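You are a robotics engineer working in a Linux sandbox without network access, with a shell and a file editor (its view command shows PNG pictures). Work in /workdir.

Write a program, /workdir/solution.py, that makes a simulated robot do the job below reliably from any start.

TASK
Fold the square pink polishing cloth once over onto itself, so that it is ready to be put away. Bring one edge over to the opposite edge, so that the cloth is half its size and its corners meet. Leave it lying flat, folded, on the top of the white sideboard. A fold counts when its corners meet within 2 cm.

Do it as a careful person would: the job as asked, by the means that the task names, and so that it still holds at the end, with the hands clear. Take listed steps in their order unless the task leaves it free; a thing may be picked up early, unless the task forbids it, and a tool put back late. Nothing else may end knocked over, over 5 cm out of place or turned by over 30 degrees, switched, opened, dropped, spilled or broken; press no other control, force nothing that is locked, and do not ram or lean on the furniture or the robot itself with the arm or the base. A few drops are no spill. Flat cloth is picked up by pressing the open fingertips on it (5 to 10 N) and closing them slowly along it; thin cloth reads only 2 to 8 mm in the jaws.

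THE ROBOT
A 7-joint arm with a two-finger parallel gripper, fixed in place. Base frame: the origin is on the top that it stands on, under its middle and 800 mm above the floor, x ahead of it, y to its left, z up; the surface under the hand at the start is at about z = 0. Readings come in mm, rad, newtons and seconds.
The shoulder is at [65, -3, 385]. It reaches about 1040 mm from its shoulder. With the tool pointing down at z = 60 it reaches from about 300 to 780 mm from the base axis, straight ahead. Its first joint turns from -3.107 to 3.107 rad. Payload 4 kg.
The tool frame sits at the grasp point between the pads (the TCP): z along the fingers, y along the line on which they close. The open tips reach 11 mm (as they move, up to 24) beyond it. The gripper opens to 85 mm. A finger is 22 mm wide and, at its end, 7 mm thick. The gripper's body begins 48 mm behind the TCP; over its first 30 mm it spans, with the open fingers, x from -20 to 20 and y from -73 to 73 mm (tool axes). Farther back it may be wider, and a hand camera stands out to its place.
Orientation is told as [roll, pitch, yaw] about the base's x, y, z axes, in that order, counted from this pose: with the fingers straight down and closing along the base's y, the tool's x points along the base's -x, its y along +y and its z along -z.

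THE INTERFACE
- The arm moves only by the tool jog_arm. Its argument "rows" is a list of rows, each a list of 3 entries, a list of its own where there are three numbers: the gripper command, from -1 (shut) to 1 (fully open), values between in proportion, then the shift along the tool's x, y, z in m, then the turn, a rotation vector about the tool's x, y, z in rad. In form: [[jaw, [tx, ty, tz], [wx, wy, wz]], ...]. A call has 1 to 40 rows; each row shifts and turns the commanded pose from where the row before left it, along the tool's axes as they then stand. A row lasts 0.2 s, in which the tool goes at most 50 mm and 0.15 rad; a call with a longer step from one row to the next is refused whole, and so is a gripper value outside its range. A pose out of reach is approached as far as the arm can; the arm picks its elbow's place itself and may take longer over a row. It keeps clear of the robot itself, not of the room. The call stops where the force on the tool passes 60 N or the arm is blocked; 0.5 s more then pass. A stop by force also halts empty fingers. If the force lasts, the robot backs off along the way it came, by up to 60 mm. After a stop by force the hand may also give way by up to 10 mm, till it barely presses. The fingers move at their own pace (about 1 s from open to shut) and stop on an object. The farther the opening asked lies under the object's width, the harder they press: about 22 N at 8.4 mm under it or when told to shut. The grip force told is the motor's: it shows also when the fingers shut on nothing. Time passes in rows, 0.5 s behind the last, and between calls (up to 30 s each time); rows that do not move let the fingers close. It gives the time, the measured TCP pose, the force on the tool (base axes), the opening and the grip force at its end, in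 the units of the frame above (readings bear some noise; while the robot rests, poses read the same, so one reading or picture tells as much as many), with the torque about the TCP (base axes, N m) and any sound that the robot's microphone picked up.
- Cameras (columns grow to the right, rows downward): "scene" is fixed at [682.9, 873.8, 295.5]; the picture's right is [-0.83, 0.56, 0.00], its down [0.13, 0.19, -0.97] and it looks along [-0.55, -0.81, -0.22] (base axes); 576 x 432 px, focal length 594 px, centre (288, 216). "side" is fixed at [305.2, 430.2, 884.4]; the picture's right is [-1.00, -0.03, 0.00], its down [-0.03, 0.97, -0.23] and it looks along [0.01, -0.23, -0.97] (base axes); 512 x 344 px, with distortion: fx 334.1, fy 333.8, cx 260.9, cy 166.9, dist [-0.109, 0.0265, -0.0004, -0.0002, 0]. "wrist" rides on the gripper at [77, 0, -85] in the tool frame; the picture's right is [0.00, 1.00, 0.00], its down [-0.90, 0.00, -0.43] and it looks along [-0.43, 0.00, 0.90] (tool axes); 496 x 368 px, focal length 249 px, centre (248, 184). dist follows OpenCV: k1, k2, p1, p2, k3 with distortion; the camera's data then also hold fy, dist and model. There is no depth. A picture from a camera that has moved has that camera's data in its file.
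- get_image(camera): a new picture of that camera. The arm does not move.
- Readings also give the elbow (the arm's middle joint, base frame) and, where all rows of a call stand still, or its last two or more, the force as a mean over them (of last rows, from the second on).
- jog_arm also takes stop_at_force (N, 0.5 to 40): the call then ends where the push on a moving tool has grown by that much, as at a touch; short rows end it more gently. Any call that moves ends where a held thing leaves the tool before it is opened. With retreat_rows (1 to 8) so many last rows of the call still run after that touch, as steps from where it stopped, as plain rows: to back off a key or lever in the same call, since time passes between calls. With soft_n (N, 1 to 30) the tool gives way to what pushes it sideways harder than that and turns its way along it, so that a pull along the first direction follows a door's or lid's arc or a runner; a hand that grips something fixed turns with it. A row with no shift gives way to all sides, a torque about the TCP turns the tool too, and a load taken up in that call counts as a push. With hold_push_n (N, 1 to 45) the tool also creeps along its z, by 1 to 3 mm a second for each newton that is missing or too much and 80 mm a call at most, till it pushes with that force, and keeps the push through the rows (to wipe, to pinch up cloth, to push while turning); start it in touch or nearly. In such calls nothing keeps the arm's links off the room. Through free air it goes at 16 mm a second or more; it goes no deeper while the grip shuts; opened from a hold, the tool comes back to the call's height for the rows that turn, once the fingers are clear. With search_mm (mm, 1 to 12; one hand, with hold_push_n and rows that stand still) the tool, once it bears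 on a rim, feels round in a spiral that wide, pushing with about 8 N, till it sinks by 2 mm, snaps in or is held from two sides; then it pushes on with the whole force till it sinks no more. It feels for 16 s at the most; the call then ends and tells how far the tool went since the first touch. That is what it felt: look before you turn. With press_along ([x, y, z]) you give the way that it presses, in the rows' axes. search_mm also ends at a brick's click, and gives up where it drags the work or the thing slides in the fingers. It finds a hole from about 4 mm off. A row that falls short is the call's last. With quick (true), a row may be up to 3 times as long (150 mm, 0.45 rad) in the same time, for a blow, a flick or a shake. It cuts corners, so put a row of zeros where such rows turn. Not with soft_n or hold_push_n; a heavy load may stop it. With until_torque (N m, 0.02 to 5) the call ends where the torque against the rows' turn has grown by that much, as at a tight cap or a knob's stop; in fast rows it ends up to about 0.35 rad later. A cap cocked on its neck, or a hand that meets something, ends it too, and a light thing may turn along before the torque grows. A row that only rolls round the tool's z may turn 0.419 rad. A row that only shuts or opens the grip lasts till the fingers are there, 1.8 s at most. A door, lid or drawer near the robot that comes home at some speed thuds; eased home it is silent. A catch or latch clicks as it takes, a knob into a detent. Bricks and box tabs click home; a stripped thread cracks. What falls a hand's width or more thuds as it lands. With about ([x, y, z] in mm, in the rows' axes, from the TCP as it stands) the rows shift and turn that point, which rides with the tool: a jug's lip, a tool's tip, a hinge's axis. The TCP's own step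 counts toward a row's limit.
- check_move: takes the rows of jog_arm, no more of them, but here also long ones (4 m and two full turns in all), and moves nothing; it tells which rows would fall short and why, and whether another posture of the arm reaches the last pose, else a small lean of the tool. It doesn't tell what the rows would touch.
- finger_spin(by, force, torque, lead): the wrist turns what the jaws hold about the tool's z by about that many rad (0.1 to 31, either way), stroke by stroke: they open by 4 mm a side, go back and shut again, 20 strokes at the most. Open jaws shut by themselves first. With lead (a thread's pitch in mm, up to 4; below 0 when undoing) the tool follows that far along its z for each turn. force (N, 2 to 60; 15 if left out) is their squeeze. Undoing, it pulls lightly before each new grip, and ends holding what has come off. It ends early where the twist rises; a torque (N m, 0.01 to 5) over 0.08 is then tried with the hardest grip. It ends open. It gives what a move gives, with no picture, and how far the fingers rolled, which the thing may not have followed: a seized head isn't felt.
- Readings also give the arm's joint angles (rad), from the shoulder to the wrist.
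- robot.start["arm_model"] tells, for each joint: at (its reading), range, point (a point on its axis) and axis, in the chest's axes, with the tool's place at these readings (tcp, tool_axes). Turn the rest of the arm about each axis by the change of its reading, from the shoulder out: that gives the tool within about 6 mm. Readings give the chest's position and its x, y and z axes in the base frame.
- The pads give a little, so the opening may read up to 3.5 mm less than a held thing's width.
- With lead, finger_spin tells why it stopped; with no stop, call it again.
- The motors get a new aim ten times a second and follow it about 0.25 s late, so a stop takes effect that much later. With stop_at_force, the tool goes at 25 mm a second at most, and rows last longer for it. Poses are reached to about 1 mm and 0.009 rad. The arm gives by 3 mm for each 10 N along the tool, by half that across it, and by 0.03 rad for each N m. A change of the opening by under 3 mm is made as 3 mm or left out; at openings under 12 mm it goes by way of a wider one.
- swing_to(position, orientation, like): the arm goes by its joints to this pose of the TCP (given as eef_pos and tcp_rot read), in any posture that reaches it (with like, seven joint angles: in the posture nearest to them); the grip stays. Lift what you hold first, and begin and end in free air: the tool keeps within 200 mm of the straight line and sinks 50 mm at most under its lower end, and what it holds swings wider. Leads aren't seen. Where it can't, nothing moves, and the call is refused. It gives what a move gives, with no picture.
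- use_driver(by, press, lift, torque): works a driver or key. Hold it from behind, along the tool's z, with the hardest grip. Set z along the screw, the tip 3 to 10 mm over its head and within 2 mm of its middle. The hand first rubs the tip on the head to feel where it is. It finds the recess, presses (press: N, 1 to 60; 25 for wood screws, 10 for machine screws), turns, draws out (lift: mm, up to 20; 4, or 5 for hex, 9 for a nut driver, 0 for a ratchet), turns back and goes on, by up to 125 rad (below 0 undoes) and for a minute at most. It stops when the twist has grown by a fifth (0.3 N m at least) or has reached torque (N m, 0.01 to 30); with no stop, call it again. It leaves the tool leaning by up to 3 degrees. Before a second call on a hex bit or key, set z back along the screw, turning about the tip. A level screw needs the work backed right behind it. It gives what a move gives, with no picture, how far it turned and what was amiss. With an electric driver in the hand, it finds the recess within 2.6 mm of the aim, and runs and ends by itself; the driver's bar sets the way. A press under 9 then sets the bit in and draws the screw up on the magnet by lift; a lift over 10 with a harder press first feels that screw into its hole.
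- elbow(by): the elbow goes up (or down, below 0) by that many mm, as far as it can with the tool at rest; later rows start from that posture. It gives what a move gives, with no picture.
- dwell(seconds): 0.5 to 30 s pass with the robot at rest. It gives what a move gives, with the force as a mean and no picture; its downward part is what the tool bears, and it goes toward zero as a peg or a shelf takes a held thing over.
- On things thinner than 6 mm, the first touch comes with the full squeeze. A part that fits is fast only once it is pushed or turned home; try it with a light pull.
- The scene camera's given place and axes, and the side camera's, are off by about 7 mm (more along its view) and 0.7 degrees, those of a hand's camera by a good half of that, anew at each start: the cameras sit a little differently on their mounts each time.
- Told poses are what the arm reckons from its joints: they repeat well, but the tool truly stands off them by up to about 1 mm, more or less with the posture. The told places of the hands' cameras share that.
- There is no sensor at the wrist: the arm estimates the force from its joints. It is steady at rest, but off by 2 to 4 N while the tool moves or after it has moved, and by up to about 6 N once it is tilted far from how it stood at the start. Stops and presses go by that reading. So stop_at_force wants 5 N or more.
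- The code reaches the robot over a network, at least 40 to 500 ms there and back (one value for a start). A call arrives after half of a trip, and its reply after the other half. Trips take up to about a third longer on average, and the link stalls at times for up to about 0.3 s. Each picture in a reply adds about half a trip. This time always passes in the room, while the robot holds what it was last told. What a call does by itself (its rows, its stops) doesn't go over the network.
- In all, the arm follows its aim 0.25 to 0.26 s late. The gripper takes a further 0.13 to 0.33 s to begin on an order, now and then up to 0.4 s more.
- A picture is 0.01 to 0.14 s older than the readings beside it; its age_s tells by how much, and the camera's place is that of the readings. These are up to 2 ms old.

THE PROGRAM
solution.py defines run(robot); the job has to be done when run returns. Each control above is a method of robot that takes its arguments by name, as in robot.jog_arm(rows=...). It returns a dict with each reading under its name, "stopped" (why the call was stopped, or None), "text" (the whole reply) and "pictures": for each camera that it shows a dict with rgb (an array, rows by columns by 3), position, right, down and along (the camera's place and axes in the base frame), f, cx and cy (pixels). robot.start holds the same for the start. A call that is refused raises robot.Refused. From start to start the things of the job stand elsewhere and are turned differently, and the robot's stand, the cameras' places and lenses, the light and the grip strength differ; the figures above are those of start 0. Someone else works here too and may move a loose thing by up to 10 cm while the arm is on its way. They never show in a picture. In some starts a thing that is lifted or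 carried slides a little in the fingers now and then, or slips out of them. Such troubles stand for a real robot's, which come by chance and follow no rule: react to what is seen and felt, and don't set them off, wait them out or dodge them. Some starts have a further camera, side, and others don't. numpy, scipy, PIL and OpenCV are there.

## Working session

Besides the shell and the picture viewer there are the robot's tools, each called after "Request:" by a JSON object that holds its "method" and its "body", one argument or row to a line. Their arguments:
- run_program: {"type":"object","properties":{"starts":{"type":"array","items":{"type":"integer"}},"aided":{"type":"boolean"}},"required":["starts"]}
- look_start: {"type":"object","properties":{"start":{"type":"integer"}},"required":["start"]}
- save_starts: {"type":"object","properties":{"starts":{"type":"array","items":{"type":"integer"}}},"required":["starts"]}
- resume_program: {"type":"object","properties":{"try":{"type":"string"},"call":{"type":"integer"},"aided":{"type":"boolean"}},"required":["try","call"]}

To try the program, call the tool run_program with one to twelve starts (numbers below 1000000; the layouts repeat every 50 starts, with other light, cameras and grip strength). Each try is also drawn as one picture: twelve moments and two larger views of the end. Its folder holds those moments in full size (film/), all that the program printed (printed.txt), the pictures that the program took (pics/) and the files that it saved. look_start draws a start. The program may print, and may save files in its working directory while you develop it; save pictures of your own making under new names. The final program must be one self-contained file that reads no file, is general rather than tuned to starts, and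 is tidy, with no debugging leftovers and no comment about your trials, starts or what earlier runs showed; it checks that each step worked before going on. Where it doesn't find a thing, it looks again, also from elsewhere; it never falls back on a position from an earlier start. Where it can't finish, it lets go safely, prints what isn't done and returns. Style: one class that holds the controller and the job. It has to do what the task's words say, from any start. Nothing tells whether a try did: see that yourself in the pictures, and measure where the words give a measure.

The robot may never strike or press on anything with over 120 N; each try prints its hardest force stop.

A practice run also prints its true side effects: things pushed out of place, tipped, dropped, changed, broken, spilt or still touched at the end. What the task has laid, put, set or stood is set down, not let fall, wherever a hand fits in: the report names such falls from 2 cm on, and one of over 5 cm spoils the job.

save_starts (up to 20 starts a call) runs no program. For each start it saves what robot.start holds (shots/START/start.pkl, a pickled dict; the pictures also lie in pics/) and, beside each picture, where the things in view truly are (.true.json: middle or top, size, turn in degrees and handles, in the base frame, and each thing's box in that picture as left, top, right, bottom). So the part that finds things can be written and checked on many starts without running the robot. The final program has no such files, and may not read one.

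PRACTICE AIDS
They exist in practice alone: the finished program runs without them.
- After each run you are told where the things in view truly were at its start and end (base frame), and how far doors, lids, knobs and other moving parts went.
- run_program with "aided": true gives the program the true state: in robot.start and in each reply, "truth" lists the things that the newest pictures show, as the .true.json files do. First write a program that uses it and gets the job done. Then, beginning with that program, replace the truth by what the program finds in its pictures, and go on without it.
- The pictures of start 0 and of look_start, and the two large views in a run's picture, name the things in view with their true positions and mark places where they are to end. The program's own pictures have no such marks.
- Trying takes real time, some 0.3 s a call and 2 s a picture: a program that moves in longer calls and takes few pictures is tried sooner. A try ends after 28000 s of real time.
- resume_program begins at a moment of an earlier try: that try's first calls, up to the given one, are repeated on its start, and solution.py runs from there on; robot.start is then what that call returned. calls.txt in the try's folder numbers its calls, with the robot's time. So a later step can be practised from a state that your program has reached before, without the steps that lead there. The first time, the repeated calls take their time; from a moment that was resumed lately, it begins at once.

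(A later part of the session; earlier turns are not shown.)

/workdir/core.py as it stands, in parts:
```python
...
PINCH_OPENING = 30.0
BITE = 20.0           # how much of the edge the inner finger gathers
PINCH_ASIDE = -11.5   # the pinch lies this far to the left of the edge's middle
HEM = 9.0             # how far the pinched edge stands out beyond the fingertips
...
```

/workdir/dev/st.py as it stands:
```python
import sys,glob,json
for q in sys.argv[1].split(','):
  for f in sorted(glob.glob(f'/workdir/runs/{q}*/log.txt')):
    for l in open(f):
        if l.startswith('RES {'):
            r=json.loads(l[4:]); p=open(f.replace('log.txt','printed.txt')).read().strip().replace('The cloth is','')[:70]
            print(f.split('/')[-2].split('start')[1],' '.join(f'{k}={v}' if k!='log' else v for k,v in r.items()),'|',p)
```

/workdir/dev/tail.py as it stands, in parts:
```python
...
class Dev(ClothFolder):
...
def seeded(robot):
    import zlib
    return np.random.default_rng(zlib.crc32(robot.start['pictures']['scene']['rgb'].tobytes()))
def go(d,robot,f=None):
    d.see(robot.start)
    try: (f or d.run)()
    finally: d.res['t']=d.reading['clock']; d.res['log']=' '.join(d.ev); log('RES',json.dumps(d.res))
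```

Request:
{"method": "run_program", "body": {
  "starts": [150,152,153,156,159],
  "aided": true
}}

```text
start 150: the program ran to its end; ended at 88 s after 42 calls; force stops 0; side effects: none; picture: runs/040_start150/film.png
truly, at the start (base frame, mm): polishing cloth middle [403.0, 273.0, 1.0], its own corners [[396.0, 448.0, 1.0], [233.0, 274.0, 1.0], [408.0, 107.0, 1.0], [571.0, 282.0, 1.0]], 100% lying open; sideboard top top [371.0, 266.0, 0.0], turned -135.0 degrees; top right findings cabinet drawer middle [664.0, 403.0, 248.0], slid to 0.0 (shut 0.0, open 125.0); second right findings cabinet drawer middle [664.0, 403.0, 175.0], slid to 0.0 (shut 0.0, open 125.0); third right findings cabinet drawer middle [664.0, 403.0, 102.0], slid to 0.0 (shut 0.0, open 125.0); top third findings cabinet drawer middle [733.0, 471.0, 248.0], slid to 0.0 (shut 0.0, open 125.0); second third findings cabinet drawer middle [733.0, 471.0, 175.0], slid to 0.0 (shut 0.0, open 125.0); bottom right findings cabinet drawer middle [664.0, 403.0, 29.0], slid to 0.0 (shut 0.0, open 125.0); third third findings cabinet drawer middle [733.0, 471.0, 102.0], slid to 0.0 (shut 0.0, open 125.0); bottom third findings cabinet drawer middle [733.0, 471.0, 29.0], slid to 0.0 (shut 0.0, open 125.0); third second findings cabinet drawer middle [801.0, 540.0, 102.0], slid to 0.0 (shut 0.0, open 125.0)
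truly, at the end (base frame, mm): polishing cloth middle [437.0, 308.0, 2.0], its own corners [[390.0, 438.0, 1.0], [393.0, 435.0, 3.0], [561.0, 267.0, 4.0], [559.0, 265.0, 1.0]], 51% lying open; sideboard top top [371.0, 266.0, 0.0], turned -135.0 degrees; top right findings cabinet drawer middle [664.0, 403.0, 248.0], slid to 0.0 (shut 0.0, open 125.0); second right findings cabinet drawer middle [664.0, 403.0, 175.0], slid to 0.0 (shut 0.0, open 125.0); third right findings cabinet drawer middle [664.0, 403.0, 102.0], slid to 0.0 (shut 0.0, open 125.0); top third findings cabinet drawer middle [733.0, 471.0, 248.0], slid to 0.0 (shut 0.0, open 125.0); second third findings cabinet drawer middle [733.0, 471.0, 175.0], slid to 0.0 (shut 0.0, open 125.0); bottom right findings cabinet drawer middle [664.0, 403.0, 29.0], slid to 0.0 (shut 0.0, open 125.0); third third findings cabinet drawer middle [733.0, 471.0, 102.0], slid to 0.0 (shut 0.0, open 125.0); bottom third findings cabinet drawer middle [733.0, 471.0, 29.0], slid to 0.0 (shut 0.0, open 125.0)
truly, parts that move: top right findings cabinet drawer slides from 0 (shut) to 125 (open) mm: 0 at the start, 0 to 0 on the way, 0 at the end; second right findings cabinet drawer slides from 0 (shut) to 125 (open) mm: 0 at the start, 0 to 0 on the way, 0 at the end; third right findings cabinet drawer slides from 0 (shut) to 125 (open) mm: 0 at the start, 0 to 0 on the way, 0 at the end; top third findings cabinet drawer slides from 0 (shut) to 125 (open) mm: 0 at the start, 0 to 0 on the way, 0 at the end; second third findings cabinet drawer slides from 0 (shut) to 125 (open) mm: 0 at the start, 0 to 0 on the way, 0 at the end; bottom right findings cabinet drawer slides from 0 (shut) to 125 (open) mm: 0 at the start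, 0 to 0 on the way, 0 at the end; third third findings cabinet drawer slides from 0 (shut) to 125 (open) mm: 0 at the start, 0 to 0 on the way, 0 at the end; bottom third findings cabinet drawer slides from 0 (shut) to 125 (open) mm: 0 at the start, 0 to 0 on the way, 0 at the end
The cloth is folded and lies flat.

start 152: the program ran to its end; ended at 85 s after 40 calls; force stops 0; side effects: none; picture: runs/040_start152/film.png
truly, at the start (base frame, mm): polishing cloth middle [474.0, 344.0, 1.0], its own corners [[467.0, 519.0, 1.0], [304.0, 345.0, 1.0], [479.0, 178.0, 1.0], [642.0, 352.0, 1.0]], 100% lying open; sideboard top top [441.0, 337.0, 0.0], turned -135.0 degrees; top sideboard drawer middle [394.0, 383.0, -170.0], slid to 0.0 (shut 0.0, open 308.0); top right findings cabinet drawer middle [735.0, 474.0, 248.0], slid to 0.0 (shut 0.0, open 125.0); second right findings cabinet drawer middle [735.0, 474.0, 175.0], slid to 0.0 (shut 0.0, open 125.0); third right findings cabinet drawer middle [735.0, 474.0, 102.0], slid to 0.0 (shut 0.0, open 125.0)
truly, at the end (base frame, mm): polishing cloth middle [509.0, 379.0, 2.0], its own corners [[464.0, 508.0, 1.0], [463.0, 505.0, 3.0], [632.0, 338.0, 4.0], [631.0, 334.0, 1.0]], 52% lying open; sideboard top top [441.0, 337.0, 0.0], turned -135.0 degrees; top right findings cabinet drawer middle [735.0, 474.0, 248.0], slid to 0.0 (shut 0.0, open 125.0); second right findings cabinet drawer middle [735.0, 474.0, 175.0], slid to 0.0 (shut 0.0, open 125.0); third right findings cabinet drawer middle [735.0, 474.0, 102.0], slid to 0.0 (shut 0.0, open 125.0); top third findings cabinet drawer middle [803.0, 542.0, 248.0], slid to 0.0 (shut 0.0, open 125.0); second third findings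 cabinet drawer middle [803.0, 542.0, 175.0], slid to 0.0 (shut 0.0, open 125.0); bottom right findings cabinet drawer middle [735.0, 474.0, 29.0], slid to 0.0 (shut 0.0, open 125.0); third third findings cabinet drawer middle [803.0, 542.0, 102.0], slid to 0.0 (shut 0.0, open 125.0); bottom third findings cabinet drawer middle [803.0, 542.0, 29.0], slid to 0.0 (shut 0.0, open 125.0)
truly, parts that move: top sideboard drawer slides from 0 (shut) to 308 (open) mm: 0 at the start, 0 to 0 on the way, 0 at the end; top right findings cabinet drawer slides from 0 (shut) to 125 (open) mm: 0 at the start, 0 to 0 on the way, 0 at the end; second right findings cabinet drawer slides from 0 (shut) to 125 (open) mm: 0 at the start, 0 to 0 on the way, 0 at the end; third right findings cabinet drawer slides from 0 (shut) to 125 (open) mm: 0 at the start, 0 to 0 on the way, 0 at the end; top third findings cabinet drawer slides from 0 (shut) to 125 (open) mm: 0 at the start, 0 to 0 on the way, 0 at the end; bottom right findings cabinet drawer slides from 0 (shut) to 125 (open) mm: 0 at the start, 0 to 0 on the way, 0 at the end; second third findings cabinet drawer slides from 0 (shut) to 125 (open) mm: 0 at the start, 0 to 0 on the way, 0 at the end; third third findings cabinet drawer slides from 0 (shut) to 125 (open) mm: 0 at the start, 0 to 0 on the way, 0 at the end
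The cloth is folded and lies flat.

start 153: the program ran to its end; ended at 93 s after 40 calls; force stops 0; side effects: none; picture: runs/040_start153/film.png
truly, at the start (base frame, mm): polishing cloth middle [403.0, 344.0, 1.0], its own corners [[396.0, 519.0, 1.0], [233.0, 345.0, 1.0], [408.0, 178.0, 1.0], [571.0, 352.0, 1.0]], 100% lying open; sideboard top top [370.0, 337.0, 0.0], turned -135.0 degrees
truly, at the end (base frame, mm): polishing cloth middle [437.0, 378.0, 2.0], its own corners [[392.0, 508.0, 1.0], [393.0, 505.0, 3.0], [559.0, 335.0, 4.0], [558.0, 333.0, 1.0]], 51% lying open; sideboard top top [370.0, 337.0, 0.0], turned -135.0 degrees; top right findings cabinet drawer middle [664.0, 474.0, 248.0], slid to 0.0 (shut 0.0, open 125.0); second right findings cabinet drawer middle [664.0, 474.0, 175.0], slid to 0.0 (shut 0.0, open 125.0); third right findings cabinet drawer middle [664.0, 474.0, 102.0], slid to 0.0 (shut 0.0, open 125.0); top third findings cabinet drawer middle [733.0, 542.0, 248.0], slid to 0.0 (shut 0.0, open 125.0); second third findings cabinet drawer middle [733.0, 542.0, 175.0], slid to 0.0 (shut 0.0, open 125.0); bottom right findings cabinet drawer middle [664.0, 474.0, 29.0], slid to 0.0 (shut 0.0, open 125.0); third third findings cabinet drawer middle [733.0, 542.0, 102.0], slid to 0.0 (shut 0.0, open 125.0); bottom third findings cabinet drawer middle [733.0, 542.0, 29.0], slid to 0.0 (shut 0.0, open 125.0); top second findings cabinet drawer middle [801.0, 611.0, 248.0], slid to 0.0 (shut 0.0, open 125.0); second second findings cabinet drawer middle [801.0, 611.0, 175.0], slid to 0.0 (shut 0.0, open 125.0)
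truly, parts that move: top right findings cabinet drawer slides from 0 (shut) to 125 (open) mm: 0 at the start, 0 to 0 on the way, 0 at the end; second right findings cabinet drawer slides from 0 (shut) to 125 (open) mm: 0 at the start, 0 to 0 on the way, 0 at the end; third right findings cabinet drawer slides from 0 (shut) to 125 (open) mm: 0 at the start, 0 to 0 on the way, 0 at the end; top third findings cabinet drawer slides from 0 (shut) to 125 (open) mm: 0 at the start, 0 to 0 on the way, 0 at the end; bottom right findings cabinet drawer slides from 0 (shut) to 125 (open) mm: 0 at the start, 0 to 0 on the way, 0 at the end; second third findings cabinet drawer slides from 0 (shut) to 125 (open) mm: 0 at the start, 0 to 0 on the way, 0 at the end; third third findings cabinet drawer slides from 0 (shut) to 125 (open) mm: 0 at the start, 0 to 0 on the way, 0 at the end; top sideboard drawer slides from 0 (shut) to 308 (open) mm: 0 at the start, 0 to 0 on the way, 0 at the end
The cloth is folded and lies flat.

start 156: the program ran to its end; ended at 90 s after 40 calls; force stops 0; side effects: none; picture: runs/040_start156/film.png
truly, at the start (base frame, mm): polishing cloth middle [439.0, 309.0, 1.0], its own corners [[431.0, 484.0, 1.0], [268.0, 309.0, 1.0], [443.0, 143.0, 1.0], [606.0, 317.0, 1.0]], 100% lying open; sideboard top top [406.0, 301.0, 0.0], turned -135.0 degrees; top right findings cabinet drawer middle [700.0, 438.0, 248.0], slid to 0.0 (shut 0.0, open 125.0); second right findings cabinet drawer middle [700.0, 438.0, 175.0], slid to 0.0 (shut 0.0, open 125.0); third right findings cabinet drawer middle [700.0, 438.0, 102.0], slid to 0.0 (shut 0.0, open 125.0); top sideboard drawer middle [359.0, 348.0, -170.0], slid to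 0.0 (shut 0.0, open 308.0)
truly, at the end (base frame, mm): polishing cloth middle [473.0, 342.0, 2.0], its own corners [[426.0, 471.0, 1.0], [429.0, 469.0, 3.0], [596.0, 299.0, 4.0], [594.0, 298.0, 1.0]], 51% lying open; sideboard top top [406.0, 301.0, 0.0], turned -135.0 degrees; top right findings cabinet drawer middle [700.0, 438.0, 248.0], slid to 0.0 (shut 0.0, open 125.0); second right findings cabinet drawer middle [700.0, 438.0, 175.0], slid to 0.0 (shut 0.0, open 125.0); third right findings cabinet drawer middle [700.0, 438.0, 102.0], slid to 0.0 (shut 0.0, open 125.0); top third findings cabinet drawer middle [768.0, 507.0, 248.0], slid to 0.0 (shut 0.0, open 125.0); second third findings cabinet drawer middle [768.0, 507.0, 175.0], slid to 0.0 (shut 0.0, open 125.0); bottom right findings cabinet drawer middle [700.0, 438.0, 29.0], slid to 0.0 (shut 0.0, open 125.0); third third findings cabinet drawer middle [768.0, 507.0, 102.0], slid to 0.0 (shut 0.0, open 125.0); bottom third findings cabinet drawer middle [768.0, 507.0, 29.0], slid to 0.0 (shut 0.0, open 125.0); top second findings cabinet drawer middle [837.0, 575.0, 248.0], slid to 0.0 (shut 0.0, open 125.0); second second findings cabinet drawer middle [837.0, 575.0, 175.0], slid to 0.0 (shut 0.0, open 125.0)
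truly, parts that move: top right findings cabinet drawer slides from 0 (shut) to 125 (open) mm: 0 at the start, 0 to 0 on the way, 0 at the end; second right findings cabinet drawer slides from 0 (shut) to 125 (open) mm: 0 at the start, 0 to 0 on the way, 0 at the end; third right findings cabinet drawer slides from 0 (shut) to 125 (open) mm: 0 at the start, 0 to 0 on the way, 0 at the end; top sideboard drawer slides from 0 (shut) to 308 (open) mm: 0 at the start, 0 to 0 on the way, 0 at the end; top third findings cabinet drawer slides from 0 (shut) to 125 (open) mm: 0 at the start, 0 to 0 on the way, 0 at the end; bottom right findings cabinet drawer slides from 0 (shut) to 125 (open) mm: 0 at the start, 0 to 0 on the way, 0 at the end; second third findings cabinet drawer slides from 0 (shut) to 125 (open) mm: 0 at the start, 0 to 0 on the way, 0 at the end; third third findings cabinet drawer slides from 0 (shut) to 125 (open) mm: 0 at the start, 0 to 0 on the way, 0 at the end
The cloth is folded and lies flat.

start 159: the program ran to its end; ended at 98 s after 42 calls; force stops 0; side effects: none; picture: runs/040_start159/film.png
truly, at the start (base frame, mm): polishing cloth middle [474.0, 344.0, 1.0], its own corners [[467.0, 519.0, 1.0], [304.0, 345.0, 1.0], [479.0, 178.0, 1.0], [642.0, 352.0, 1.0]], 100% lying open; sideboard top top [441.0, 337.0, 0.0], turned -135.0 degrees; top right findings cabinet drawer middle [735.0, 474.0, 248.0], slid to 0.0 (shut 0.0, open 125.0); second right findings cabinet drawer middle [735.0, 474.0, 175.0], slid to 0.0 (shut 0.0, open 125.0)
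truly, at the end (base frame, mm): polishing cloth middle [510.0, 382.0, 2.0], its own corners [[461.0, 511.0, 1.0], [463.0, 508.0, 3.0], [633.0, 341.0, 4.0], [632.0, 339.0, 1.0]], 51% lying open; sideboard top top [441.0, 337.0, 0.0], turned -135.0 degrees; top right findings cabinet drawer middle [735.0, 474.0, 248.0], slid to 0.0 (shut 0.0, open 125.0); second right findings cabinet drawer middle [735.0, 474.0, 175.0], slid to 0.0 (shut 0.0, open 125.0); third right findings cabinet drawer middle [735.0, 474.0, 102.0], slid to 0.0 (shut 0.0, open 125.0); top third findings cabinet drawer middle [803.0, 542.0, 248.0], slid to 0.0 (shut 0.0, open 125.0); second third findings cabinet drawer middle [803.0, 542.0, 175.0], slid to 0.0 (shut 0.0, open 125.0); bottom right findings cabinet drawer middle [735.0, 474.0, 29.0], slid to 0.0 (shut 0.0, open 125.0); third third findings cabinet drawer middle [803.0, 542.0, 102.0], slid to 0.0 (shut 0.0, open 125.0); bottom third findings cabinet drawer middle [803.0, 542.0, 29.0], slid to 0.0 (shut 0.0, open 125.0); second second findings cabinet drawer middle [872.0, 611.0, 175.0], slid to 0.0 (shut 0.0, open 125.0)
truly, parts that move: top right findings cabinet drawer slides from 0 (shut) to 125 (open) mm: 0 at the start, 0 to 0 on the way, 0 at the end; second right findings cabinet drawer slides from 0 (shut) to 125 (open) mm: 0 at the start, 0 to 0 on the way, 0 at the end; third right findings cabinet drawer slides from 0 (shut) to 125 (open) mm: 0 at the start, 0 to 0 on the way, 0 at the end; top third findings cabinet drawer slides from 0 (shut) to 125 (open) mm: 0 at the start, 0 to 0 on the way, 0 at the end; bottom right findings cabinet drawer slides from 0 (shut) to 125 (open) mm: 0 at the start, 0 to 0 on the way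, 0 at the end; second third findings cabinet drawer slides from 0 (shut) to 125 (open) mm: 0 at the start, 0 to 0 on the way, 0 at the end; third third findings cabinet drawer slides from 0 (shut) to 125 (open) mm: 0 at the start, 0 to 0 on the way, 0 at the end; top sideboard drawer slides from 0 (shut) to 308 (open) mm: 0 at the start, 0 to 0 on the way, 0 at the end
The cloth is folded and lies flat.
```

```bash
cd /workdir && ls runs | tail -5 && python3 dev/st.py 040
```

```text
040_start150
040_start152
040_start153
040_start156
040_start159
150 ev=-181 t=88.2 pinch22.3/-10.8 w2.3 gap-1[[3,1],[1,-5]]z14 sh0.03/0.04 gap3[[3,0],[0,-4]]z10 |  folded and lies flat.
152 ev=-131 t=84.8 pinch22.2/-11.4 w2.0 gap-0[[4,4],[-4,-2]]z14 sh0.04/0.04 gap2[[4,2],[-3,-1]]z11 |  folded and lies flat.
153 ev=-139 t=92.2 pinch24.1/-8.4 w3.3 gap-2[[2,2],[-1,-4]]z15 sh0.03/0.03 gap2[[2,1],[-1,-3]]z10 |  folded and lies flat.
156 ev=-170 t=89.2 pinch22.7/-9.4 w2.0 gap-2[[1,-1],[3,-6]]z15 sh0.04/0.04 gap3[[2,-1],[1,-4]]z10 |  folded and lies flat.
159 ev=-131 t=97.5 pinch21.0/-9.2 w2.2 gap-2[[2,1],[0,-4]]z14 sh0.03/0.03 gap2[[2,1],[-1,-4]]z10 |  folded and lies flat.
```

```bash
cd /workdir && sed -i 's/^BITE = 20.0 /BITE = 19.5 /; s/^PINCH_ASIDE = -11.5 /PINCH_ASIDE = -13.0 /' core.py && cat > dev/g1.py <<'E'
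def run(robot):
    d=Dev(robot); d.slips=[float(seeded(robot).uniform(10,222))]; go(d,robot)
E
cat core.py dev/tail.py dev/g1.py > solution.py
```

```text
(no output)
```

Request:
{"method": "run_program", "body": {
  "starts": [202,203,252,253,302,303,352,353,402,403],
  "aided": true
}}

```text
start 202: the program ran to its end; ended at 136 s after 65 calls; force stops 0; side effects: none; picture: runs/041_start202/film.png
truly, at the start (base frame, mm): polishing cloth middle [474.0, 344.0, 1.0], its own corners [[467.0, 519.0, 1.0], [304.0, 345.0, 1.0], [479.0, 178.0, 1.0], [642.0, 352.0, 1.0]], 100% lying open; sideboard top top [441.0, 337.0, 0.0], turned -135.0 degrees; top sideboard drawer middle [394.0, 383.0, -170.0], slid to 0.0 (shut 0.0, open 308.0)
truly, at the end (base frame, mm): polishing cloth middle [505.0, 383.0, 3.0], its own corners [[460.0, 511.0, 1.0], [433.0, 501.0, 2.0], [627.0, 365.0, 3.0], [634.0, 342.0, 1.0]], 54% lying open; sideboard top top [441.0, 337.0, 0.0], turned -135.0 degrees; top right findings cabinet drawer middle [735.0, 473.0, 248.0], slid to 0.0 (shut 0.0, open 125.0); second right findings cabinet drawer middle [735.0, 473.0, 175.0], slid to 0.0 (shut 0.0, open 125.0); third right findings cabinet drawer middle [735.0, 473.0, 102.0], slid to 0.0 (shut 0.0, open 125.0); top third findings cabinet drawer middle [804.0, 542.0, 248.0], slid to 0.0 (shut 0.0, open 125.0); second third findings cabinet drawer middle [804.0, 542.0, 175.0], slid to 0.0 (shut 0.0, open 125.0); bottom right findings cabinet drawer middle [735.0, 473.0, 29.0], slid to 0.0 (shut 0.0, open 125.0); third third findings cabinet drawer middle [804.0, 542.0, 102.0], slid to 0.0 (shut 0.0, open 125.0); bottom third findings cabinet drawer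 middle [804.0, 542.0, 29.0], slid to 0.0 (shut 0.0, open 125.0); top second findings cabinet drawer middle [872.0, 611.0, 248.0], slid to 0.0 (shut 0.0, open 125.0); second second findings cabinet drawer middle [872.0, 611.0, 175.0], slid to 0.0 (shut 0.0, open 125.0)
truly, parts that move: top sideboard drawer slides from 0 (shut) to 308 (open) mm: 0 at the start, 0 to 0 on the way, 0 at the end; top right findings cabinet drawer slides from 0 (shut) to 125 (open) mm: 0 at the start, 0 to 0 on the way, 0 at the end; second right findings cabinet drawer slides from 0 (shut) to 125 (open) mm: 0 at the start, 0 to 0 on the way, 0 at the end; third right findings cabinet drawer slides from 0 (shut) to 125 (open) mm: 0 at the start, 0 to 0 on the way, 0 at the end; top third findings cabinet drawer slides from 0 (shut) to 125 (open) mm: 0 at the start, 0 to 0 on the way, 0 at the end; bottom right findings cabinet drawer slides from 0 (shut) to 125 (open) mm: 0 at the start, 0 to 0 on the way, 0 at the end; second third findings cabinet drawer slides from 0 (shut) to 125 (open) mm: 0 at the start, 0 to 0 on the way, 0 at the end; third third findings cabinet drawer slides from 0 (shut) to 125 (open) mm: 0 at the start, 0 to 0 on the way, 0 at the end
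The cloth is not properly folded: its edges lie 16 mm apart.

start 203: the program ran to its end; ended at 431 s after 198 calls; force stops 0; side effects: none; picture: runs/041_start203/film.png
truly, at the start (base frame, mm): polishing cloth middle [403.0, 344.0, 1.0], its own corners [[396.0, 519.0, 1.0], [233.0, 345.0, 1.0], [408.0, 178.0, 1.0], [571.0, 352.0, 1.0]], 100% lying open; sideboard top top [371.0, 337.0, 0.0], turned -135.0 degrees
truly, at the end (base frame, mm): polishing cloth middle [438.0, 453.0, 4.0], its own corners [[406.0, 588.0, 1.0], [360.0, 512.0, 12.0], [485.0, 411.0, 1.0], [544.0, 390.0, 4.0]], 47% lying open; sideboard top top [371.0, 337.0, 0.0], turned -135.0 degrees; top right findings cabinet drawer middle [664.0, 473.0, 248.0], slid to 0.0 (shut 0.0, open 125.0); second right findings cabinet drawer middle [664.0, 473.0, 175.0], slid to 0.0 (shut 0.0, open 125.0); third right findings cabinet drawer middle [664.0, 473.0, 102.0], slid to 0.0 (shut 0.0, open 125.0); second third findings cabinet drawer middle [733.0, 542.0, 175.0], slid to 0.0 (shut 0.0, open 125.0); bottom right findings cabinet drawer middle [664.0, 473.0, 29.0], slid to 0.0 (shut 0.0, open 125.0); third third findings cabinet drawer middle [733.0, 542.0, 102.0], slid to 0.0 (shut 0.0, open 125.0); bottom third findings cabinet drawer middle [733.0, 542.0, 29.0], slid to 0.0 (shut 0.0, open 125.0)
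truly, parts that move: top right findings cabinet drawer slides from 0 (shut) to 125 (open) mm: 0 at the start, 0 to 0 on the way, 0 at the end; second right findings cabinet drawer slides from 0 (shut) to 125 (open) mm: 0 at the start, 0 to 0 on the way, 0 at the end; third right findings cabinet drawer slides from 0 (shut) to 125 (open) mm: 0 at the start, 0 to 0 on the way, 0 at the end; bottom right findings cabinet drawer slides from 0 (shut) to 125 (open) mm: 0 at the start, 0 to 0 on the way, 0 at the end; second third findings cabinet drawer slides from 0 (shut) to 125 (open) mm: 0 at the start, 0 to 0 on the way, 0 at the end; third third findings cabinet drawer slides from 0 (shut) to 125 (open) mm: 0 at the start, 0 to 0 on the way, 0 at the end; top sideboard drawer slides from 0 (shut) to 308 (open) mm: 0 at the start, 0 to 0 on the way, 0 at the end; bottom third findings cabinet drawer slides from 0 (shut) to 125 (open) mm: 0 at the start, 0 to 0 on the way, 0 at the end
The cloth is not properly folded: the upper half is rucked.

start 252: the program ran to its end; ended at 86 s after 40 calls; force stops 0; side effects: none; picture: runs/041_start252/film.png
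truly, at the start (base frame, mm): polishing cloth middle [474.0, 344.0, 1.0], its own corners [[467.0, 519.0, 1.0], [304.0, 345.0, 1.0], [479.0, 178.0, 1.0], [642.0, 352.0, 1.0]], 100% lying open; sideboard top top [441.0, 337.0, 0.0], turned -135.0 degrees
truly, at the end (base frame, mm): polishing cloth middle [508.0, 378.0, 2.0], its own corners [[464.0, 508.0, 1.0], [464.0, 505.0, 3.0], [630.0, 335.0, 4.0], [629.0, 332.0, 1.0]], 51% lying open; sideboard top top [441.0, 337.0, 0.0], turned -135.0 degrees; top right findings cabinet drawer middle [735.0, 474.0, 248.0], slid to 0.0 (shut 0.0, open 125.0); second right findings cabinet drawer middle [735.0, 474.0, 175.0], slid to 0.0 (shut 0.0, open 125.0); third right findings cabinet drawer middle [735.0, 474.0, 102.0], slid to 0.0 (shut 0.0, open 125.0); top third findings cabinet drawer middle [803.0, 542.0, 248.0], slid to 0.0 (shut 0.0, open 125.0); second third findings cabinet drawer middle [803.0, 542.0, 175.0], slid to 0.0 (shut 0.0, open 125.0); bottom right findings cabinet drawer middle [735.0, 474.0, 29.0], slid to 0.0 (shut 0.0, open 125.0); third third findings cabinet drawer middle [803.0, 542.0, 102.0], slid to 0.0 (shut 0.0, open 125.0); bottom third findings cabinet drawer middle [803.0, 542.0, 29.0], slid to 0.0 (shut 0.0, open 125.0)
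truly, parts that move: top right findings cabinet drawer slides from 0 (shut) to 125 (open) mm: 0 at the start, 0 to 0 on the way, 0 at the end; second right findings cabinet drawer slides from 0 (shut) to 125 (open) mm: 0 at the start, 0 to 0 on the way, 0 at the end; third right findings cabinet drawer slides from 0 (shut) to 125 (open) mm: 0 at the start, 0 to 0 on the way, 0 at the end; top third findings cabinet drawer slides from 0 (shut) to 125 (open) mm: 0 at the start, 0 to 0 on the way, 0 at the end; bottom right findings cabinet drawer slides from 0 (shut) to 125 (open) mm: 0 at the start, 0 to 0 on the way, 0 at the end; second third findings cabinet drawer slides from 0 (shut) to 125 (open) mm: 0 at the start, 0 to 0 on the way, 0 at the end; top sideboard drawer slides from 0 (shut) to 308 (open) mm: 0 at the start, 0 to 0 on the way, 0 at the end; middle sideboard drawer slides from 0 (shut) to 308 (open) mm: 0 at the start, 0 to 0 on the way, 0 at the end
The cloth is folded and lies flat.

start 253: the program ran to its end; ended at 408 s after 182 calls; force stops 0; side effects: none; picture: runs/041_start253/film.png
truly, at the start (base frame, mm): polishing cloth middle [403.0, 344.0, 1.0], its own corners [[396.0, 519.0, 1.0], [233.0, 345.0, 1.0], [408.0, 178.0, 1.0], [571.0, 352.0, 1.0]], 100% lying open; sideboard top top [370.0, 337.0, 0.0], turned -135.0 degrees
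truly, at the end (base frame, mm): polishing cloth middle [395.0, 445.0, 3.0], its own corners [[346.0, 575.0, 1.0], [310.0, 498.0, 7.0], [522.0, 411.0, 2.0], [508.0, 396.0, 1.0]], 49% lying open; sideboard top top [370.0, 337.0, 0.0], turned -135.0 degrees; top right findings cabinet drawer middle [664.0, 474.0, 248.0], slid to 0.0 (shut 0.0, open 125.0); second right findings cabinet drawer middle [664.0, 474.0, 175.0], slid to 0.0 (shut 0.0, open 125.0); third right findings cabinet drawer middle [664.0, 474.0, 102.0], slid to 0.0 (shut 0.0, open 125.0); top third findings cabinet drawer middle [733.0, 542.0, 248.0], slid to 0.0 (shut 0.0, open 125.0); second third findings cabinet drawer middle [733.0, 542.0, 175.0], slid to 0.0 (shut 0.0, open 125.0); bottom right findings cabinet drawer middle [664.0, 474.0, 29.0], slid to 0.0 (shut 0.0, open 125.0); third third findings cabinet drawer middle [733.0, 542.0, 102.0], slid to 0.0 (shut 0.0, open 125.0); bottom third findings cabinet drawer middle [733.0, 542.0, 29.0], slid to 0.0 (shut 0.0, open 125.0); top second findings cabinet drawer middle [801.0, 611.0, 248.0], slid to 0.0 (shut 0.0, open 125.0)
truly, parts that move: top right findings cabinet drawer slides from 0 (shut) to 125 (open) mm: 0 at the start, 0 to 0 on the way, 0 at the end; second right findings cabinet drawer slides from 0 (shut) to 125 (open) mm: 0 at the start, 0 to 0 on the way, 0 at the end; third right findings cabinet drawer slides from 0 (shut) to 125 (open) mm: 0 at the start, 0 to 0 on the way, 0 at the end; top third findings cabinet drawer slides from 0 (shut) to 125 (open) mm: 0 at the start, 0 to 0 on the way, 0 at the end; bottom right findings cabinet drawer slides from 0 (shut) to 125 (open) mm: 0 at the start, 0 to 0 on the way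, 0 at the end; second third findings cabinet drawer slides from 0 (shut) to 125 (open) mm: 0 at the start, 0 to 0 on the way, 0 at the end; third third findings cabinet drawer slides from 0 (shut) to 125 (open) mm: 0 at the start, 0 to 0 on the way, 0 at the end; top sideboard drawer slides from 0 (shut) to 308 (open) mm: 0 at the start, 0 to 0 on the way, 0 at the end
The cloth is not properly folded: the upper half is rucked.

start 302: the program ran to its end; ended at 137 s after 60 calls; force stops 0; side effects: none; picture: runs/041_start302/film.png
truly, at the start (base frame, mm): polishing cloth middle [474.0, 344.0, 1.0], its own corners [[467.0, 519.0, 1.0], [304.0, 345.0, 1.0], [479.0, 178.0, 1.0], [642.0, 352.0, 1.0]], 100% lying open; sideboard top top [441.0, 337.0, 0.0], turned -135.0 degrees
truly, at the end (base frame, mm): polishing cloth middle [502.0, 373.0, 2.0], its own corners [[455.0, 503.0, 1.0], [459.0, 499.0, 4.0], [625.0, 332.0, 4.0], [623.0, 329.0, 1.0]], 50% lying open; sideboard top top [441.0, 337.0, 0.0], turned -135.0 degrees; second right findings cabinet drawer middle [735.0, 474.0, 175.0], slid to 0.0 (shut 0.0, open 125.0); third right findings cabinet drawer middle [735.0, 474.0, 102.0], slid to 0.0 (shut 0.0, open 125.0); bottom right findings cabinet drawer middle [735.0, 474.0, 29.0], slid to 0.0 (shut 0.0, open 125.0); third third findings cabinet drawer middle [803.0, 542.0, 102.0], slid to 0.0 (shut 0.0, open 125.0); bottom third findings cabinet drawer middle [803.0, 542.0, 29.0], slid to 0.0 (shut 0.0, open 125.0)
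truly, parts that move: second right findings cabinet drawer slides from 0 (shut) to 125 (open) mm: 0 at the start, 0 to 0 on the way, 0 at the end; third right findings cabinet drawer slides from 0 (shut) to 125 (open) mm: 0 at the start, 0 to 0 on the way, 0 at the end; bottom right findings cabinet drawer slides from 0 (shut) to 125 (open) mm: 0 at the start, 0 to 0 on the way, 0 at the end; top sideboard drawer slides from 0 (shut) to 308 (open) mm: 0 at the start, 0 to 0 on the way, 0 at the end; middle sideboard drawer slides from 0 (shut) to 308 (open) mm: 0 at the start, 0 to 0 on the way, 0 at the end; bottom third findings cabinet drawer slides from 0 (shut) to 125 (open) mm: 0 at the start, 0 to 0 on the way, 0 at the end; third third findings cabinet drawer slides from 0 (shut) to 125 (open) mm: 0 at the start, 0 to 0 on the way, 0 at the end
The cloth is folded and lies flat.

start 303: the program ran to its end; ended at 134 s after 58 calls; force stops 0; side effects: none; picture: runs/041_start303/film.png
truly, at the start (base frame, mm): polishing cloth middle [403.0, 344.0, 1.0], its own corners [[396.0, 519.0, 1.0], [233.0, 345.0, 1.0], [408.0, 178.0, 1.0], [571.0, 352.0, 1.0]], 100% lying open; sideboard top top [371.0, 337.0, 0.0], turned -135.0 degrees
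truly, at the end (base frame, mm): polishing cloth middle [429.0, 373.0, 2.0], its own corners [[382.0, 502.0, 1.0], [382.0, 499.0, 3.0], [553.0, 334.0, 4.0], [551.0, 329.0, 1.0]], 52% lying open; sideboard top top [371.0, 337.0, 0.0], turned -135.0 degrees; second right findings cabinet drawer middle [664.0, 473.0, 175.0], slid to 0.0 (shut 0.0, open 125.0); third right findings cabinet drawer middle [664.0, 473.0, 102.0], slid to 0.0 (shut 0.0, open 125.0); bottom right findings cabinet drawer middle [664.0, 473.0, 29.0], slid to 0.0 (shut 0.0, open 125.0); third third findings cabinet drawer middle [733.0, 542.0, 102.0], slid to 0.0 (shut 0.0, open 125.0); bottom third findings cabinet drawer middle [733.0, 542.0, 29.0], slid to 0.0 (shut 0.0, open 125.0)
truly, parts that move: bottom right findings cabinet drawer slides from 0 (shut) to 125 (open) mm: 0 at the start, 0 to 0 on the way, 0 at the end; third right findings cabinet drawer slides from 0 (shut) to 125 (open) mm: 0 at the start, 0 to 0 on the way, 0 at the end; top sideboard drawer slides from 0 (shut) to 308 (open) mm: 0 at the start, 0 to 0 on the way, 0 at the end; second right findings cabinet drawer slides from 0 (shut) to 125 (open) mm: 0 at the start, 0 to 0 on the way, 0 at the end; bottom third findings cabinet drawer slides from 0 (shut) to 125 (open) mm: 0 at the start, 0 to 0 on the way, 0 at the end; third third findings cabinet drawer slides from 0 (shut) to 125 (open) mm: 0 at the start, 0 to 0 on the way, 0 at the end
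The cloth is folded and lies flat.

start 352: the program ran to its end; ended at 91 s after 39 calls; force stops 0; side effects: none; picture: runs/041_start352/film.png
truly, at the start (base frame, mm): polishing cloth middle [474.0, 344.0, 1.0], its own corners [[467.0, 519.0, 1.0], [304.0, 345.0, 1.0], [479.0, 178.0, 1.0], [642.0, 352.0, 1.0]], 100% lying open; sideboard top top [441.0, 337.0, 0.0], turned -135.0 degrees
truly, at the end (base frame, mm): polishing cloth middle [504.0, 382.0, 3.0], its own corners [[460.0, 510.0, 1.0], [429.0, 498.0, 2.0], [625.0, 366.0, 3.0], [634.0, 343.0, 1.0]], 54% lying open; sideboard top top [441.0, 337.0, 0.0], turned -135.0 degrees; top right findings cabinet drawer middle [735.0, 474.0, 248.0], slid to 0.0 (shut 0.0, open 125.0); second right findings cabinet drawer middle [735.0, 474.0, 175.0], slid to 0.0 (shut 0.0, open 125.0); third right findings cabinet drawer middle [735.0, 474.0, 102.0], slid to 0.0 (shut 0.0, open 125.0); top third findings cabinet drawer middle [803.0, 542.0, 248.0], slid to 0.0 (shut 0.0, open 125.0); second third findings cabinet drawer middle [803.0, 542.0, 175.0], slid to 0.0 (shut 0.0, open 125.0); bottom right findings cabinet drawer middle [735.0, 474.0, 29.0], slid to 0.0 (shut 0.0, open 125.0); third third findings cabinet drawer middle [803.0, 542.0, 102.0], slid to 0.0 (shut 0.0, open 125.0); bottom third findings cabinet drawer middle [803.0, 542.0, 29.0], slid to 0.0 (shut 0.0, open 125.0); second second findings cabinet drawer middle [872.0, 611.0, 175.0], slid to 0.0 (shut 0.0, open 125.0)
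truly, parts that move: top right findings cabinet drawer slides from 0 (shut) to 125 (open) mm: 0 at the start, 0 to 0 on the way, 0 at the end; second right findings cabinet drawer slides from 0 (shut) to 125 (open) mm: 0 at the start, 0 to 0 on the way, 0 at the end; third right findings cabinet drawer slides from 0 (shut) to 125 (open) mm: 0 at the start, 0 to 0 on the way, 0 at the end; top third findings cabinet drawer slides from 0 (shut) to 125 (open) mm: 0 at the start, 0 to 0 on the way, 0 at the end; bottom right findings cabinet drawer slides from 0 (shut) to 125 (open) mm: 0 at the start, 0 to 0 on the way, 0 at the end; second third findings cabinet drawer slides from 0 (shut) to 125 (open) mm: 0 at the start, 0 to 0 on the way, 0 at the end; third third findings cabinet drawer slides from 0 (shut) to 125 (open) mm: 0 at the start, 0 to 0 on the way, 0 at the end; top sideboard drawer slides from 0 (shut) to 308 (open) mm: 0 at the start, 0 to 0 on the way, 0 at the end
The cloth is not properly folded: the cloth could not be seen whole.

start 353: the program ran to its end; ended at 95 s after 49 calls; force stops 0; side effects: none; picture: runs/041_start353/film.png
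truly, at the start (base frame, mm): polishing cloth middle [403.0, 344.0, 1.0], its own corners [[396.0, 519.0, 1.0], [233.0, 345.0, 1.0], [408.0, 178.0, 1.0], [571.0, 352.0, 1.0]], 100% lying open; sideboard top top [370.0, 337.0, 0.0], turned -135.0 degrees; second right findings cabinet drawer middle [664.0, 474.0, 175.0], slid to 0.0 (shut 0.0, open 125.0); top right findings cabinet drawer middle [664.0, 474.0, 248.0], slid to 0.0 (shut 0.0, open 125.0); third right findings cabinet drawer middle [664.0, 474.0, 102.0], slid to 0.0 (shut 0.0, open 125.0); top sideboard drawer middle [324.0, 383.0, -170.0], slid to 0.0 (shut 0.0, open 308.0); bottom right findings cabinet drawer middle [664.0, 474.0, 29.0], slid to 0.0 (shut 0.0, open 125.0); second third findings cabinet drawer middle [733.0, 542.0, 175.0], slid to 0.0 (shut 0.0, open 125.0); top third findings cabinet drawer middle [733.0, 542.0, 248.0], slid to 0.0 (shut 0.0, open 125.0); third third findings cabinet drawer middle [733.0, 542.0, 102.0], slid to 0.0 (shut 0.0, open 125.0)
truly, at the end (base frame, mm): polishing cloth middle [438.0, 376.0, 2.0], its own corners [[381.0, 505.0, 1.0], [382.0, 497.0, 3.0], [561.0, 340.0, 4.0], [566.0, 348.0, 1.0]], 52% lying open; sideboard top top [370.0, 337.0, 0.0], turned -135.0 degrees; top right findings cabinet drawer middle [664.0, 474.0, 248.0], slid to 0.0 (shut 0.0, open 125.0); second right findings cabinet drawer middle [664.0, 474.0, 175.0], slid to 0.0 (shut 0.0, open 125.0); third right findings cabinet drawer middle [664.0, 474.0, 102.0], slid to 0.0 (shut 0.0, open 125.0); top third findings cabinet drawer middle [733.0, 542.0, 248.0], slid to 0.0 (shut 0.0, open 125.0); second third findings cabinet drawer middle [733.0, 542.0, 175.0], slid to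 0.0 (shut 0.0, open 125.0); bottom right findings cabinet drawer middle [664.0, 474.0, 29.0], slid to 0.0 (shut 0.0, open 125.0); third third findings cabinet drawer middle [733.0, 542.0, 102.0], slid to 0.0 (shut 0.0, open 125.0); bottom third findings cabinet drawer middle [733.0, 542.0, 29.0], slid to 0.0 (shut 0.0, open 125.0)
truly, parts that move: second right findings cabinet drawer slides from 0 (shut) to 125 (open) mm: 0 at the start, 0 to 0 on the way, 0 at the end; top right findings cabinet drawer slides from 0 (shut) to 125 (open) mm: 0 at the start, 0 to 0 on the way, 0 at the end; third right findings cabinet drawer slides from 0 (shut) to 125 (open) mm: 0 at the start, 0 to 0 on the way, 0 at the end; top sideboard drawer slides from 0 (shut) to 308 (open) mm: 0 at the start, 0 to 0 on the way, 0 at the end; bottom right findings cabinet drawer slides from 0 (shut) to 125 (open) mm: 0 at the start, 0 to 0 on the way, 0 at the end; second third findings cabinet drawer slides from 0 (shut) to 125 (open) mm: 0 at the start, 0 to 0 on the way, 0 at the end; top third findings cabinet drawer slides from 0 (shut) to 125 (open) mm: 0 at the start, 0 to 0 on the way, 0 at the end; third third findings cabinet drawer slides from 0 (shut) to 125 (open) mm: 0 at the start, 0 to 0 on the way, 0 at the end
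The cloth is folded and lies flat.

start 402: the program ran to its end; ended at 133 s after 60 calls; force stops 0; side effects: none; picture: runs/041_start402/film.png
truly, at the start (base frame, mm): polishing cloth middle [474.0, 344.0, 1.0], its own corners [[467.0, 519.0, 1.0], [304.0, 345.0, 1.0], [479.0, 178.0, 1.0], [642.0, 352.0, 1.0]], 100% lying open; sideboard top top [441.0, 337.0, 0.0], turned -135.0 degrees; top sideboard drawer middle [394.0, 383.0, -170.0], slid to 0.0 (shut 0.0, open 308.0); top right findings cabinet drawer middle [735.0, 474.0, 248.0], slid to 0.0 (shut 0.0, open 125.0); second right findings cabinet drawer middle [735.0, 474.0, 175.0], slid to 0.0 (shut 0.0, open 125.0); third right findings cabinet drawer middle [735.0, 474.0, 102.0], slid to 0.0 (shut 0.0, open 125.0)
truly, at the end (base frame, mm): polishing cloth middle [505.0, 379.0, 2.0], its own corners [[458.0, 505.0, 1.0], [457.0, 508.0, 2.0], [632.0, 347.0, 2.0], [624.0, 330.0, 1.0]], 53% lying open; sideboard top top [441.0, 337.0, 0.0], turned -135.0 degrees; top right findings cabinet drawer middle [735.0, 474.0, 248.0], slid to 0.0 (shut 0.0, open 125.0); second right findings cabinet drawer middle [735.0, 474.0, 175.0], slid to 0.0 (shut 0.0, open 125.0); third right findings cabinet drawer middle [735.0, 474.0, 102.0], slid to 0.0 (shut 0.0, open 125.0); second third findings cabinet drawer middle [803.0, 542.0, 175.0], slid to 0.0 (shut 0.0, open 125.0); bottom right findings cabinet drawer middle [735.0, 474.0, 29.0], slid to 0.0 (shut 0.0, open 125.0); third third findings cabinet drawer middle [803.0, 542.0, 102.0], slid to 0.0 (shut 0.0, open 125.0); bottom third findings cabinet drawer middle [803.0, 542.0, 29.0], slid to 0.0 (shut 0.0, open 125.0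)
truly, parts that move: top sideboard drawer slides from 0 (shut) to 308 (open) mm: 0 at the start, 0 to 0 on the way, 0 at the end; top right findings cabinet drawer slides from 0 (shut) to 125 (open) mm: 0 at the start, 0 to 0 on the way, 0 at the end; second right findings cabinet drawer slides from 0 (shut) to 125 (open) mm: 0 at the start, 0 to 0 on the way, 0 at the end; third right findings cabinet drawer slides from 0 (shut) to 125 (open) mm: 0 at the start, 0 to 0 on the way, 0 at the end; bottom right findings cabinet drawer slides from 0 (shut) to 125 (open) mm: 0 at the start, 0 to 0 on the way, 0 at the end; second third findings cabinet drawer slides from 0 (shut) to 125 (open) mm: 0 at the start, 0 to 0 on the way, 0 at the end; third third findings cabinet drawer slides from 0 (shut) to 125 (open) mm: 0 at the start, 0 to 0 on the way, 0 at the end; bottom third findings cabinet drawer slides from 0 (shut) to 125 (open) mm: 0 at the start, 0 to 0 on the way, 0 at the end
The cloth is folded and lies flat.

start 403: the program ran to its end; ended at 99 s after 43 calls; force stops 0; side effects: none; picture: runs/041_start403/film.png
truly, at the start (base frame, mm): polishing cloth middle [403.0, 344.0, 1.0], its own corners [[396.0, 519.0, 1.0], [233.0, 345.0, 1.0], [408.0, 178.0, 1.0], [571.0, 352.0, 1.0]], 100% lying open; sideboard top top [370.0, 337.0, 0.0], turned -135.0 degrees; second right findings cabinet drawer middle [664.0, 474.0, 175.0], slid to 0.0 (shut 0.0, open 125.0); top right findings cabinet drawer middle [664.0, 474.0, 248.0], slid to 0.0 (shut 0.0, open 125.0); third right findings cabinet drawer middle [664.0, 474.0, 102.0], slid to 0.0 (shut 0.0, open 125.0); bottom right findings cabinet drawer middle [664.0, 474.0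, 29.0], slid to 0.0 (shut 0.0, open 125.0); top sideboard drawer middle [324.0, 383.0, -170.0], slid to 0.0 (shut 0.0, open 308.0)
truly, at the end (base frame, mm): polishing cloth middle [438.0, 378.0, 2.0], its own corners [[392.0, 507.0, 1.0], [387.0, 503.0, 3.0], [562.0, 343.0, 4.0], [561.0, 334.0, 1.0]], 51% lying open; sideboard top top [370.0, 337.0, 0.0], turned -135.0 degrees; top right findings cabinet drawer middle [664.0, 474.0, 248.0], slid to 0.0 (shut 0.0, open 125.0); second right findings cabinet drawer middle [664.0, 474.0, 175.0], slid to 0.0 (shut 0.0, open 125.0); third right findings cabinet drawer middle [664.0, 474.0, 102.0], slid to 0.0 (shut 0.0, open 125.0); top third findings cabinet drawer middle [733.0, 542.0, 248.0], slid to 0.0 (shut 0.0, open 125.0); second third findings cabinet drawer middle [733.0, 542.0, 175.0], slid to 0.0 (shut 0.0, open 125.0); bottom right findings cabinet drawer middle [664.0, 474.0, 29.0], slid to 0.0 (shut 0.0, open 125.0); third third findings cabinet drawer middle [733.0, 542.0, 102.0], slid to 0.0 (shut 0.0, open 125.0); bottom third findings cabinet drawer middle [733.0, 542.0, 29.0], slid to 0.0 (shut 0.0, open 125.0)
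truly, parts that move: second right findings cabinet drawer slides from 0 (shut) to 125 (open) mm: 0 at the start, 0 to 0 on the way, 0 at the end; top right findings cabinet drawer slides from 0 (shut) to 125 (open) mm: 0 at the start, 0 to 0 on the way, 0 at the end; third right findings cabinet drawer slides from 0 (shut) to 125 (open) mm: 0 at the start, 0 to 0 on the way, 0 at the end; bottom right findings cabinet drawer slides from 0 (shut) to 125 (open) mm: 0 at the start, 0 to 0 on the way, 0 at the end; top sideboard drawer slides from 0 (shut) to 308 (open) mm: 0 at the start, 0 to 0 on the way, 0 at the end; top third findings cabinet drawer slides from 0 (shut) to 125 (open) mm: 0 at the start, 0 to 0 on the way, 0 at the end; second third findings cabinet drawer slides from 0 (shut) to 125 (open) mm: 0 at the start, 0 to 0 on the way, 0 at the end; third third findings cabinet drawer slides from 0 (shut) to 125 (open) mm: 0 at the start, 0 to 0 on the way, 0 at the end
The cloth is folded and lies flat.
```

```bash
cd /workdir && python3 dev/st.py 041
```

```text
202 ev=-85 t=136.1 pinch21.7/-11.4 w1.6 slip184 gap36[[-12,19],[-44,9]]z15 fetch w1.6 gap17[[9,19],[-27,12]]z15 fetch w1.6 gap16[[10,19],[-25,12]]z15 fetch w1.6 gap16[[12,20],[-26,13]]z15 fetch w1.6 gap16[[13,20],[-25,14]]z15 |  not properly folded: its edges lie 16 mm apart.
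203 ev=-129 t=431.0 pinch19.7/-13.2 w1.6 slip46 gap185[[-168,5],[-191,-3]]z28 fetch w2.1 gap-33[[-41,31],[-105,-52]]z23 sh0.23/0.11 edge212.0 slide207/0.0 slide187/0.0 sh0.19/0.10 edge192.0 slide187/0.0 slide168/0.0 sh0.19/0.10 edge172.0 slide167/0.0 slide148/0.0 sh0.17/0.09 edgeNone edge212.0 slide0/-1.6 slide1/1.6 slide208/0.0 slide186/0.0 sh0.17/0.16 |  not properly folded: the upper half is rucked.
252 ev=-132 t=85.6 pinch19.8/-10.6 w1.6 gap-2[[2,2],[-1,-4]]z14 sh0.03/0.03 gap2[[3,1],[-2,-2]]z11 |  folded and lies flat.
253 ev=-135 t=408.1 pinch22.4/-11.6 w1.5 slip47 gap176[[-181,-2],[-169,-7]]z24 fetch w2.1 gap-32[[-15,-1],[-88,-38]]z32 sh0.24/0.12 edge202.0 slide197/0.0 slide177/0.0 sh0.20/0.11 edge198.0 slide193/0.0 slide171/0.0 sh0.18/0.10 edge180.0 slide175/0.0 slide154/0.0 sh0.18/0.10 edge160.0 slide155/0.0 slide136/0.0 sh0.17/0.10 |  not properly folded: the upper half is rucked.
302 ev=-131 t=136.8 pinch21.4/-11.5 w1.5 slip27 gap237[[-239,-3],[-239,-5]]z9 pinch29.9/-11.7 w1.5 gap1[[4,3],[-1,-8]]z15 sh0.06/0.04 gap2[[4,1],[0,-6]]z10 |  folded and lies flat.
303 ev=-140 t=134.0 pinch21.6/-12.0 w1.7 slip15 gap237[[-239,-2],[-239,-4]]z9 pinch28.7/-12.3 w1.7 gap2[[5,3],[-1,-2]]z14 sh0.03/0.03 gap5[[5,2],[-2,-2]]z10 |  folded and lies flat.
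352 ev=-83 t=90.7 pinch21.5/-11.6 w1.5 slip172 gap53[[-18,25],[-62,12]]z16 fetch w1.5 |  not properly folded: the cloth could not be seen whole.
353 ev=-139 t=95.1 pinch20.5/-12.0 w1.4 slip89 gap125[[-132,-1],[-127,-5]]z18 fetch w1.4 gap4[[-9,0],[-7,-4]]z15 sh0.04/0.04 gap7[[-9,-1],[-5,-6]]z13 |  folded and lies flat.
402 ev=-132 t=132.8 pinch20.6/-10.7 w1.7 slip28 gap237[[-239,0],[-239,-3]]z9 pinch28.7/-12.2 w2.0 gap10[[18,8],[3,1]]z15 sh0.07/0.04 gap19[[18,6],[1,3]]z10 |  folded and lies flat.
403 ev=-137 t=98.3 pinch22.1/-11.0 w1.9 slip214 gap2[[6,5],[-6,0]]z14 sh0.04/0.04 gap5[[7,6],[-6,1]]z11 |  folded and lies flat.
```

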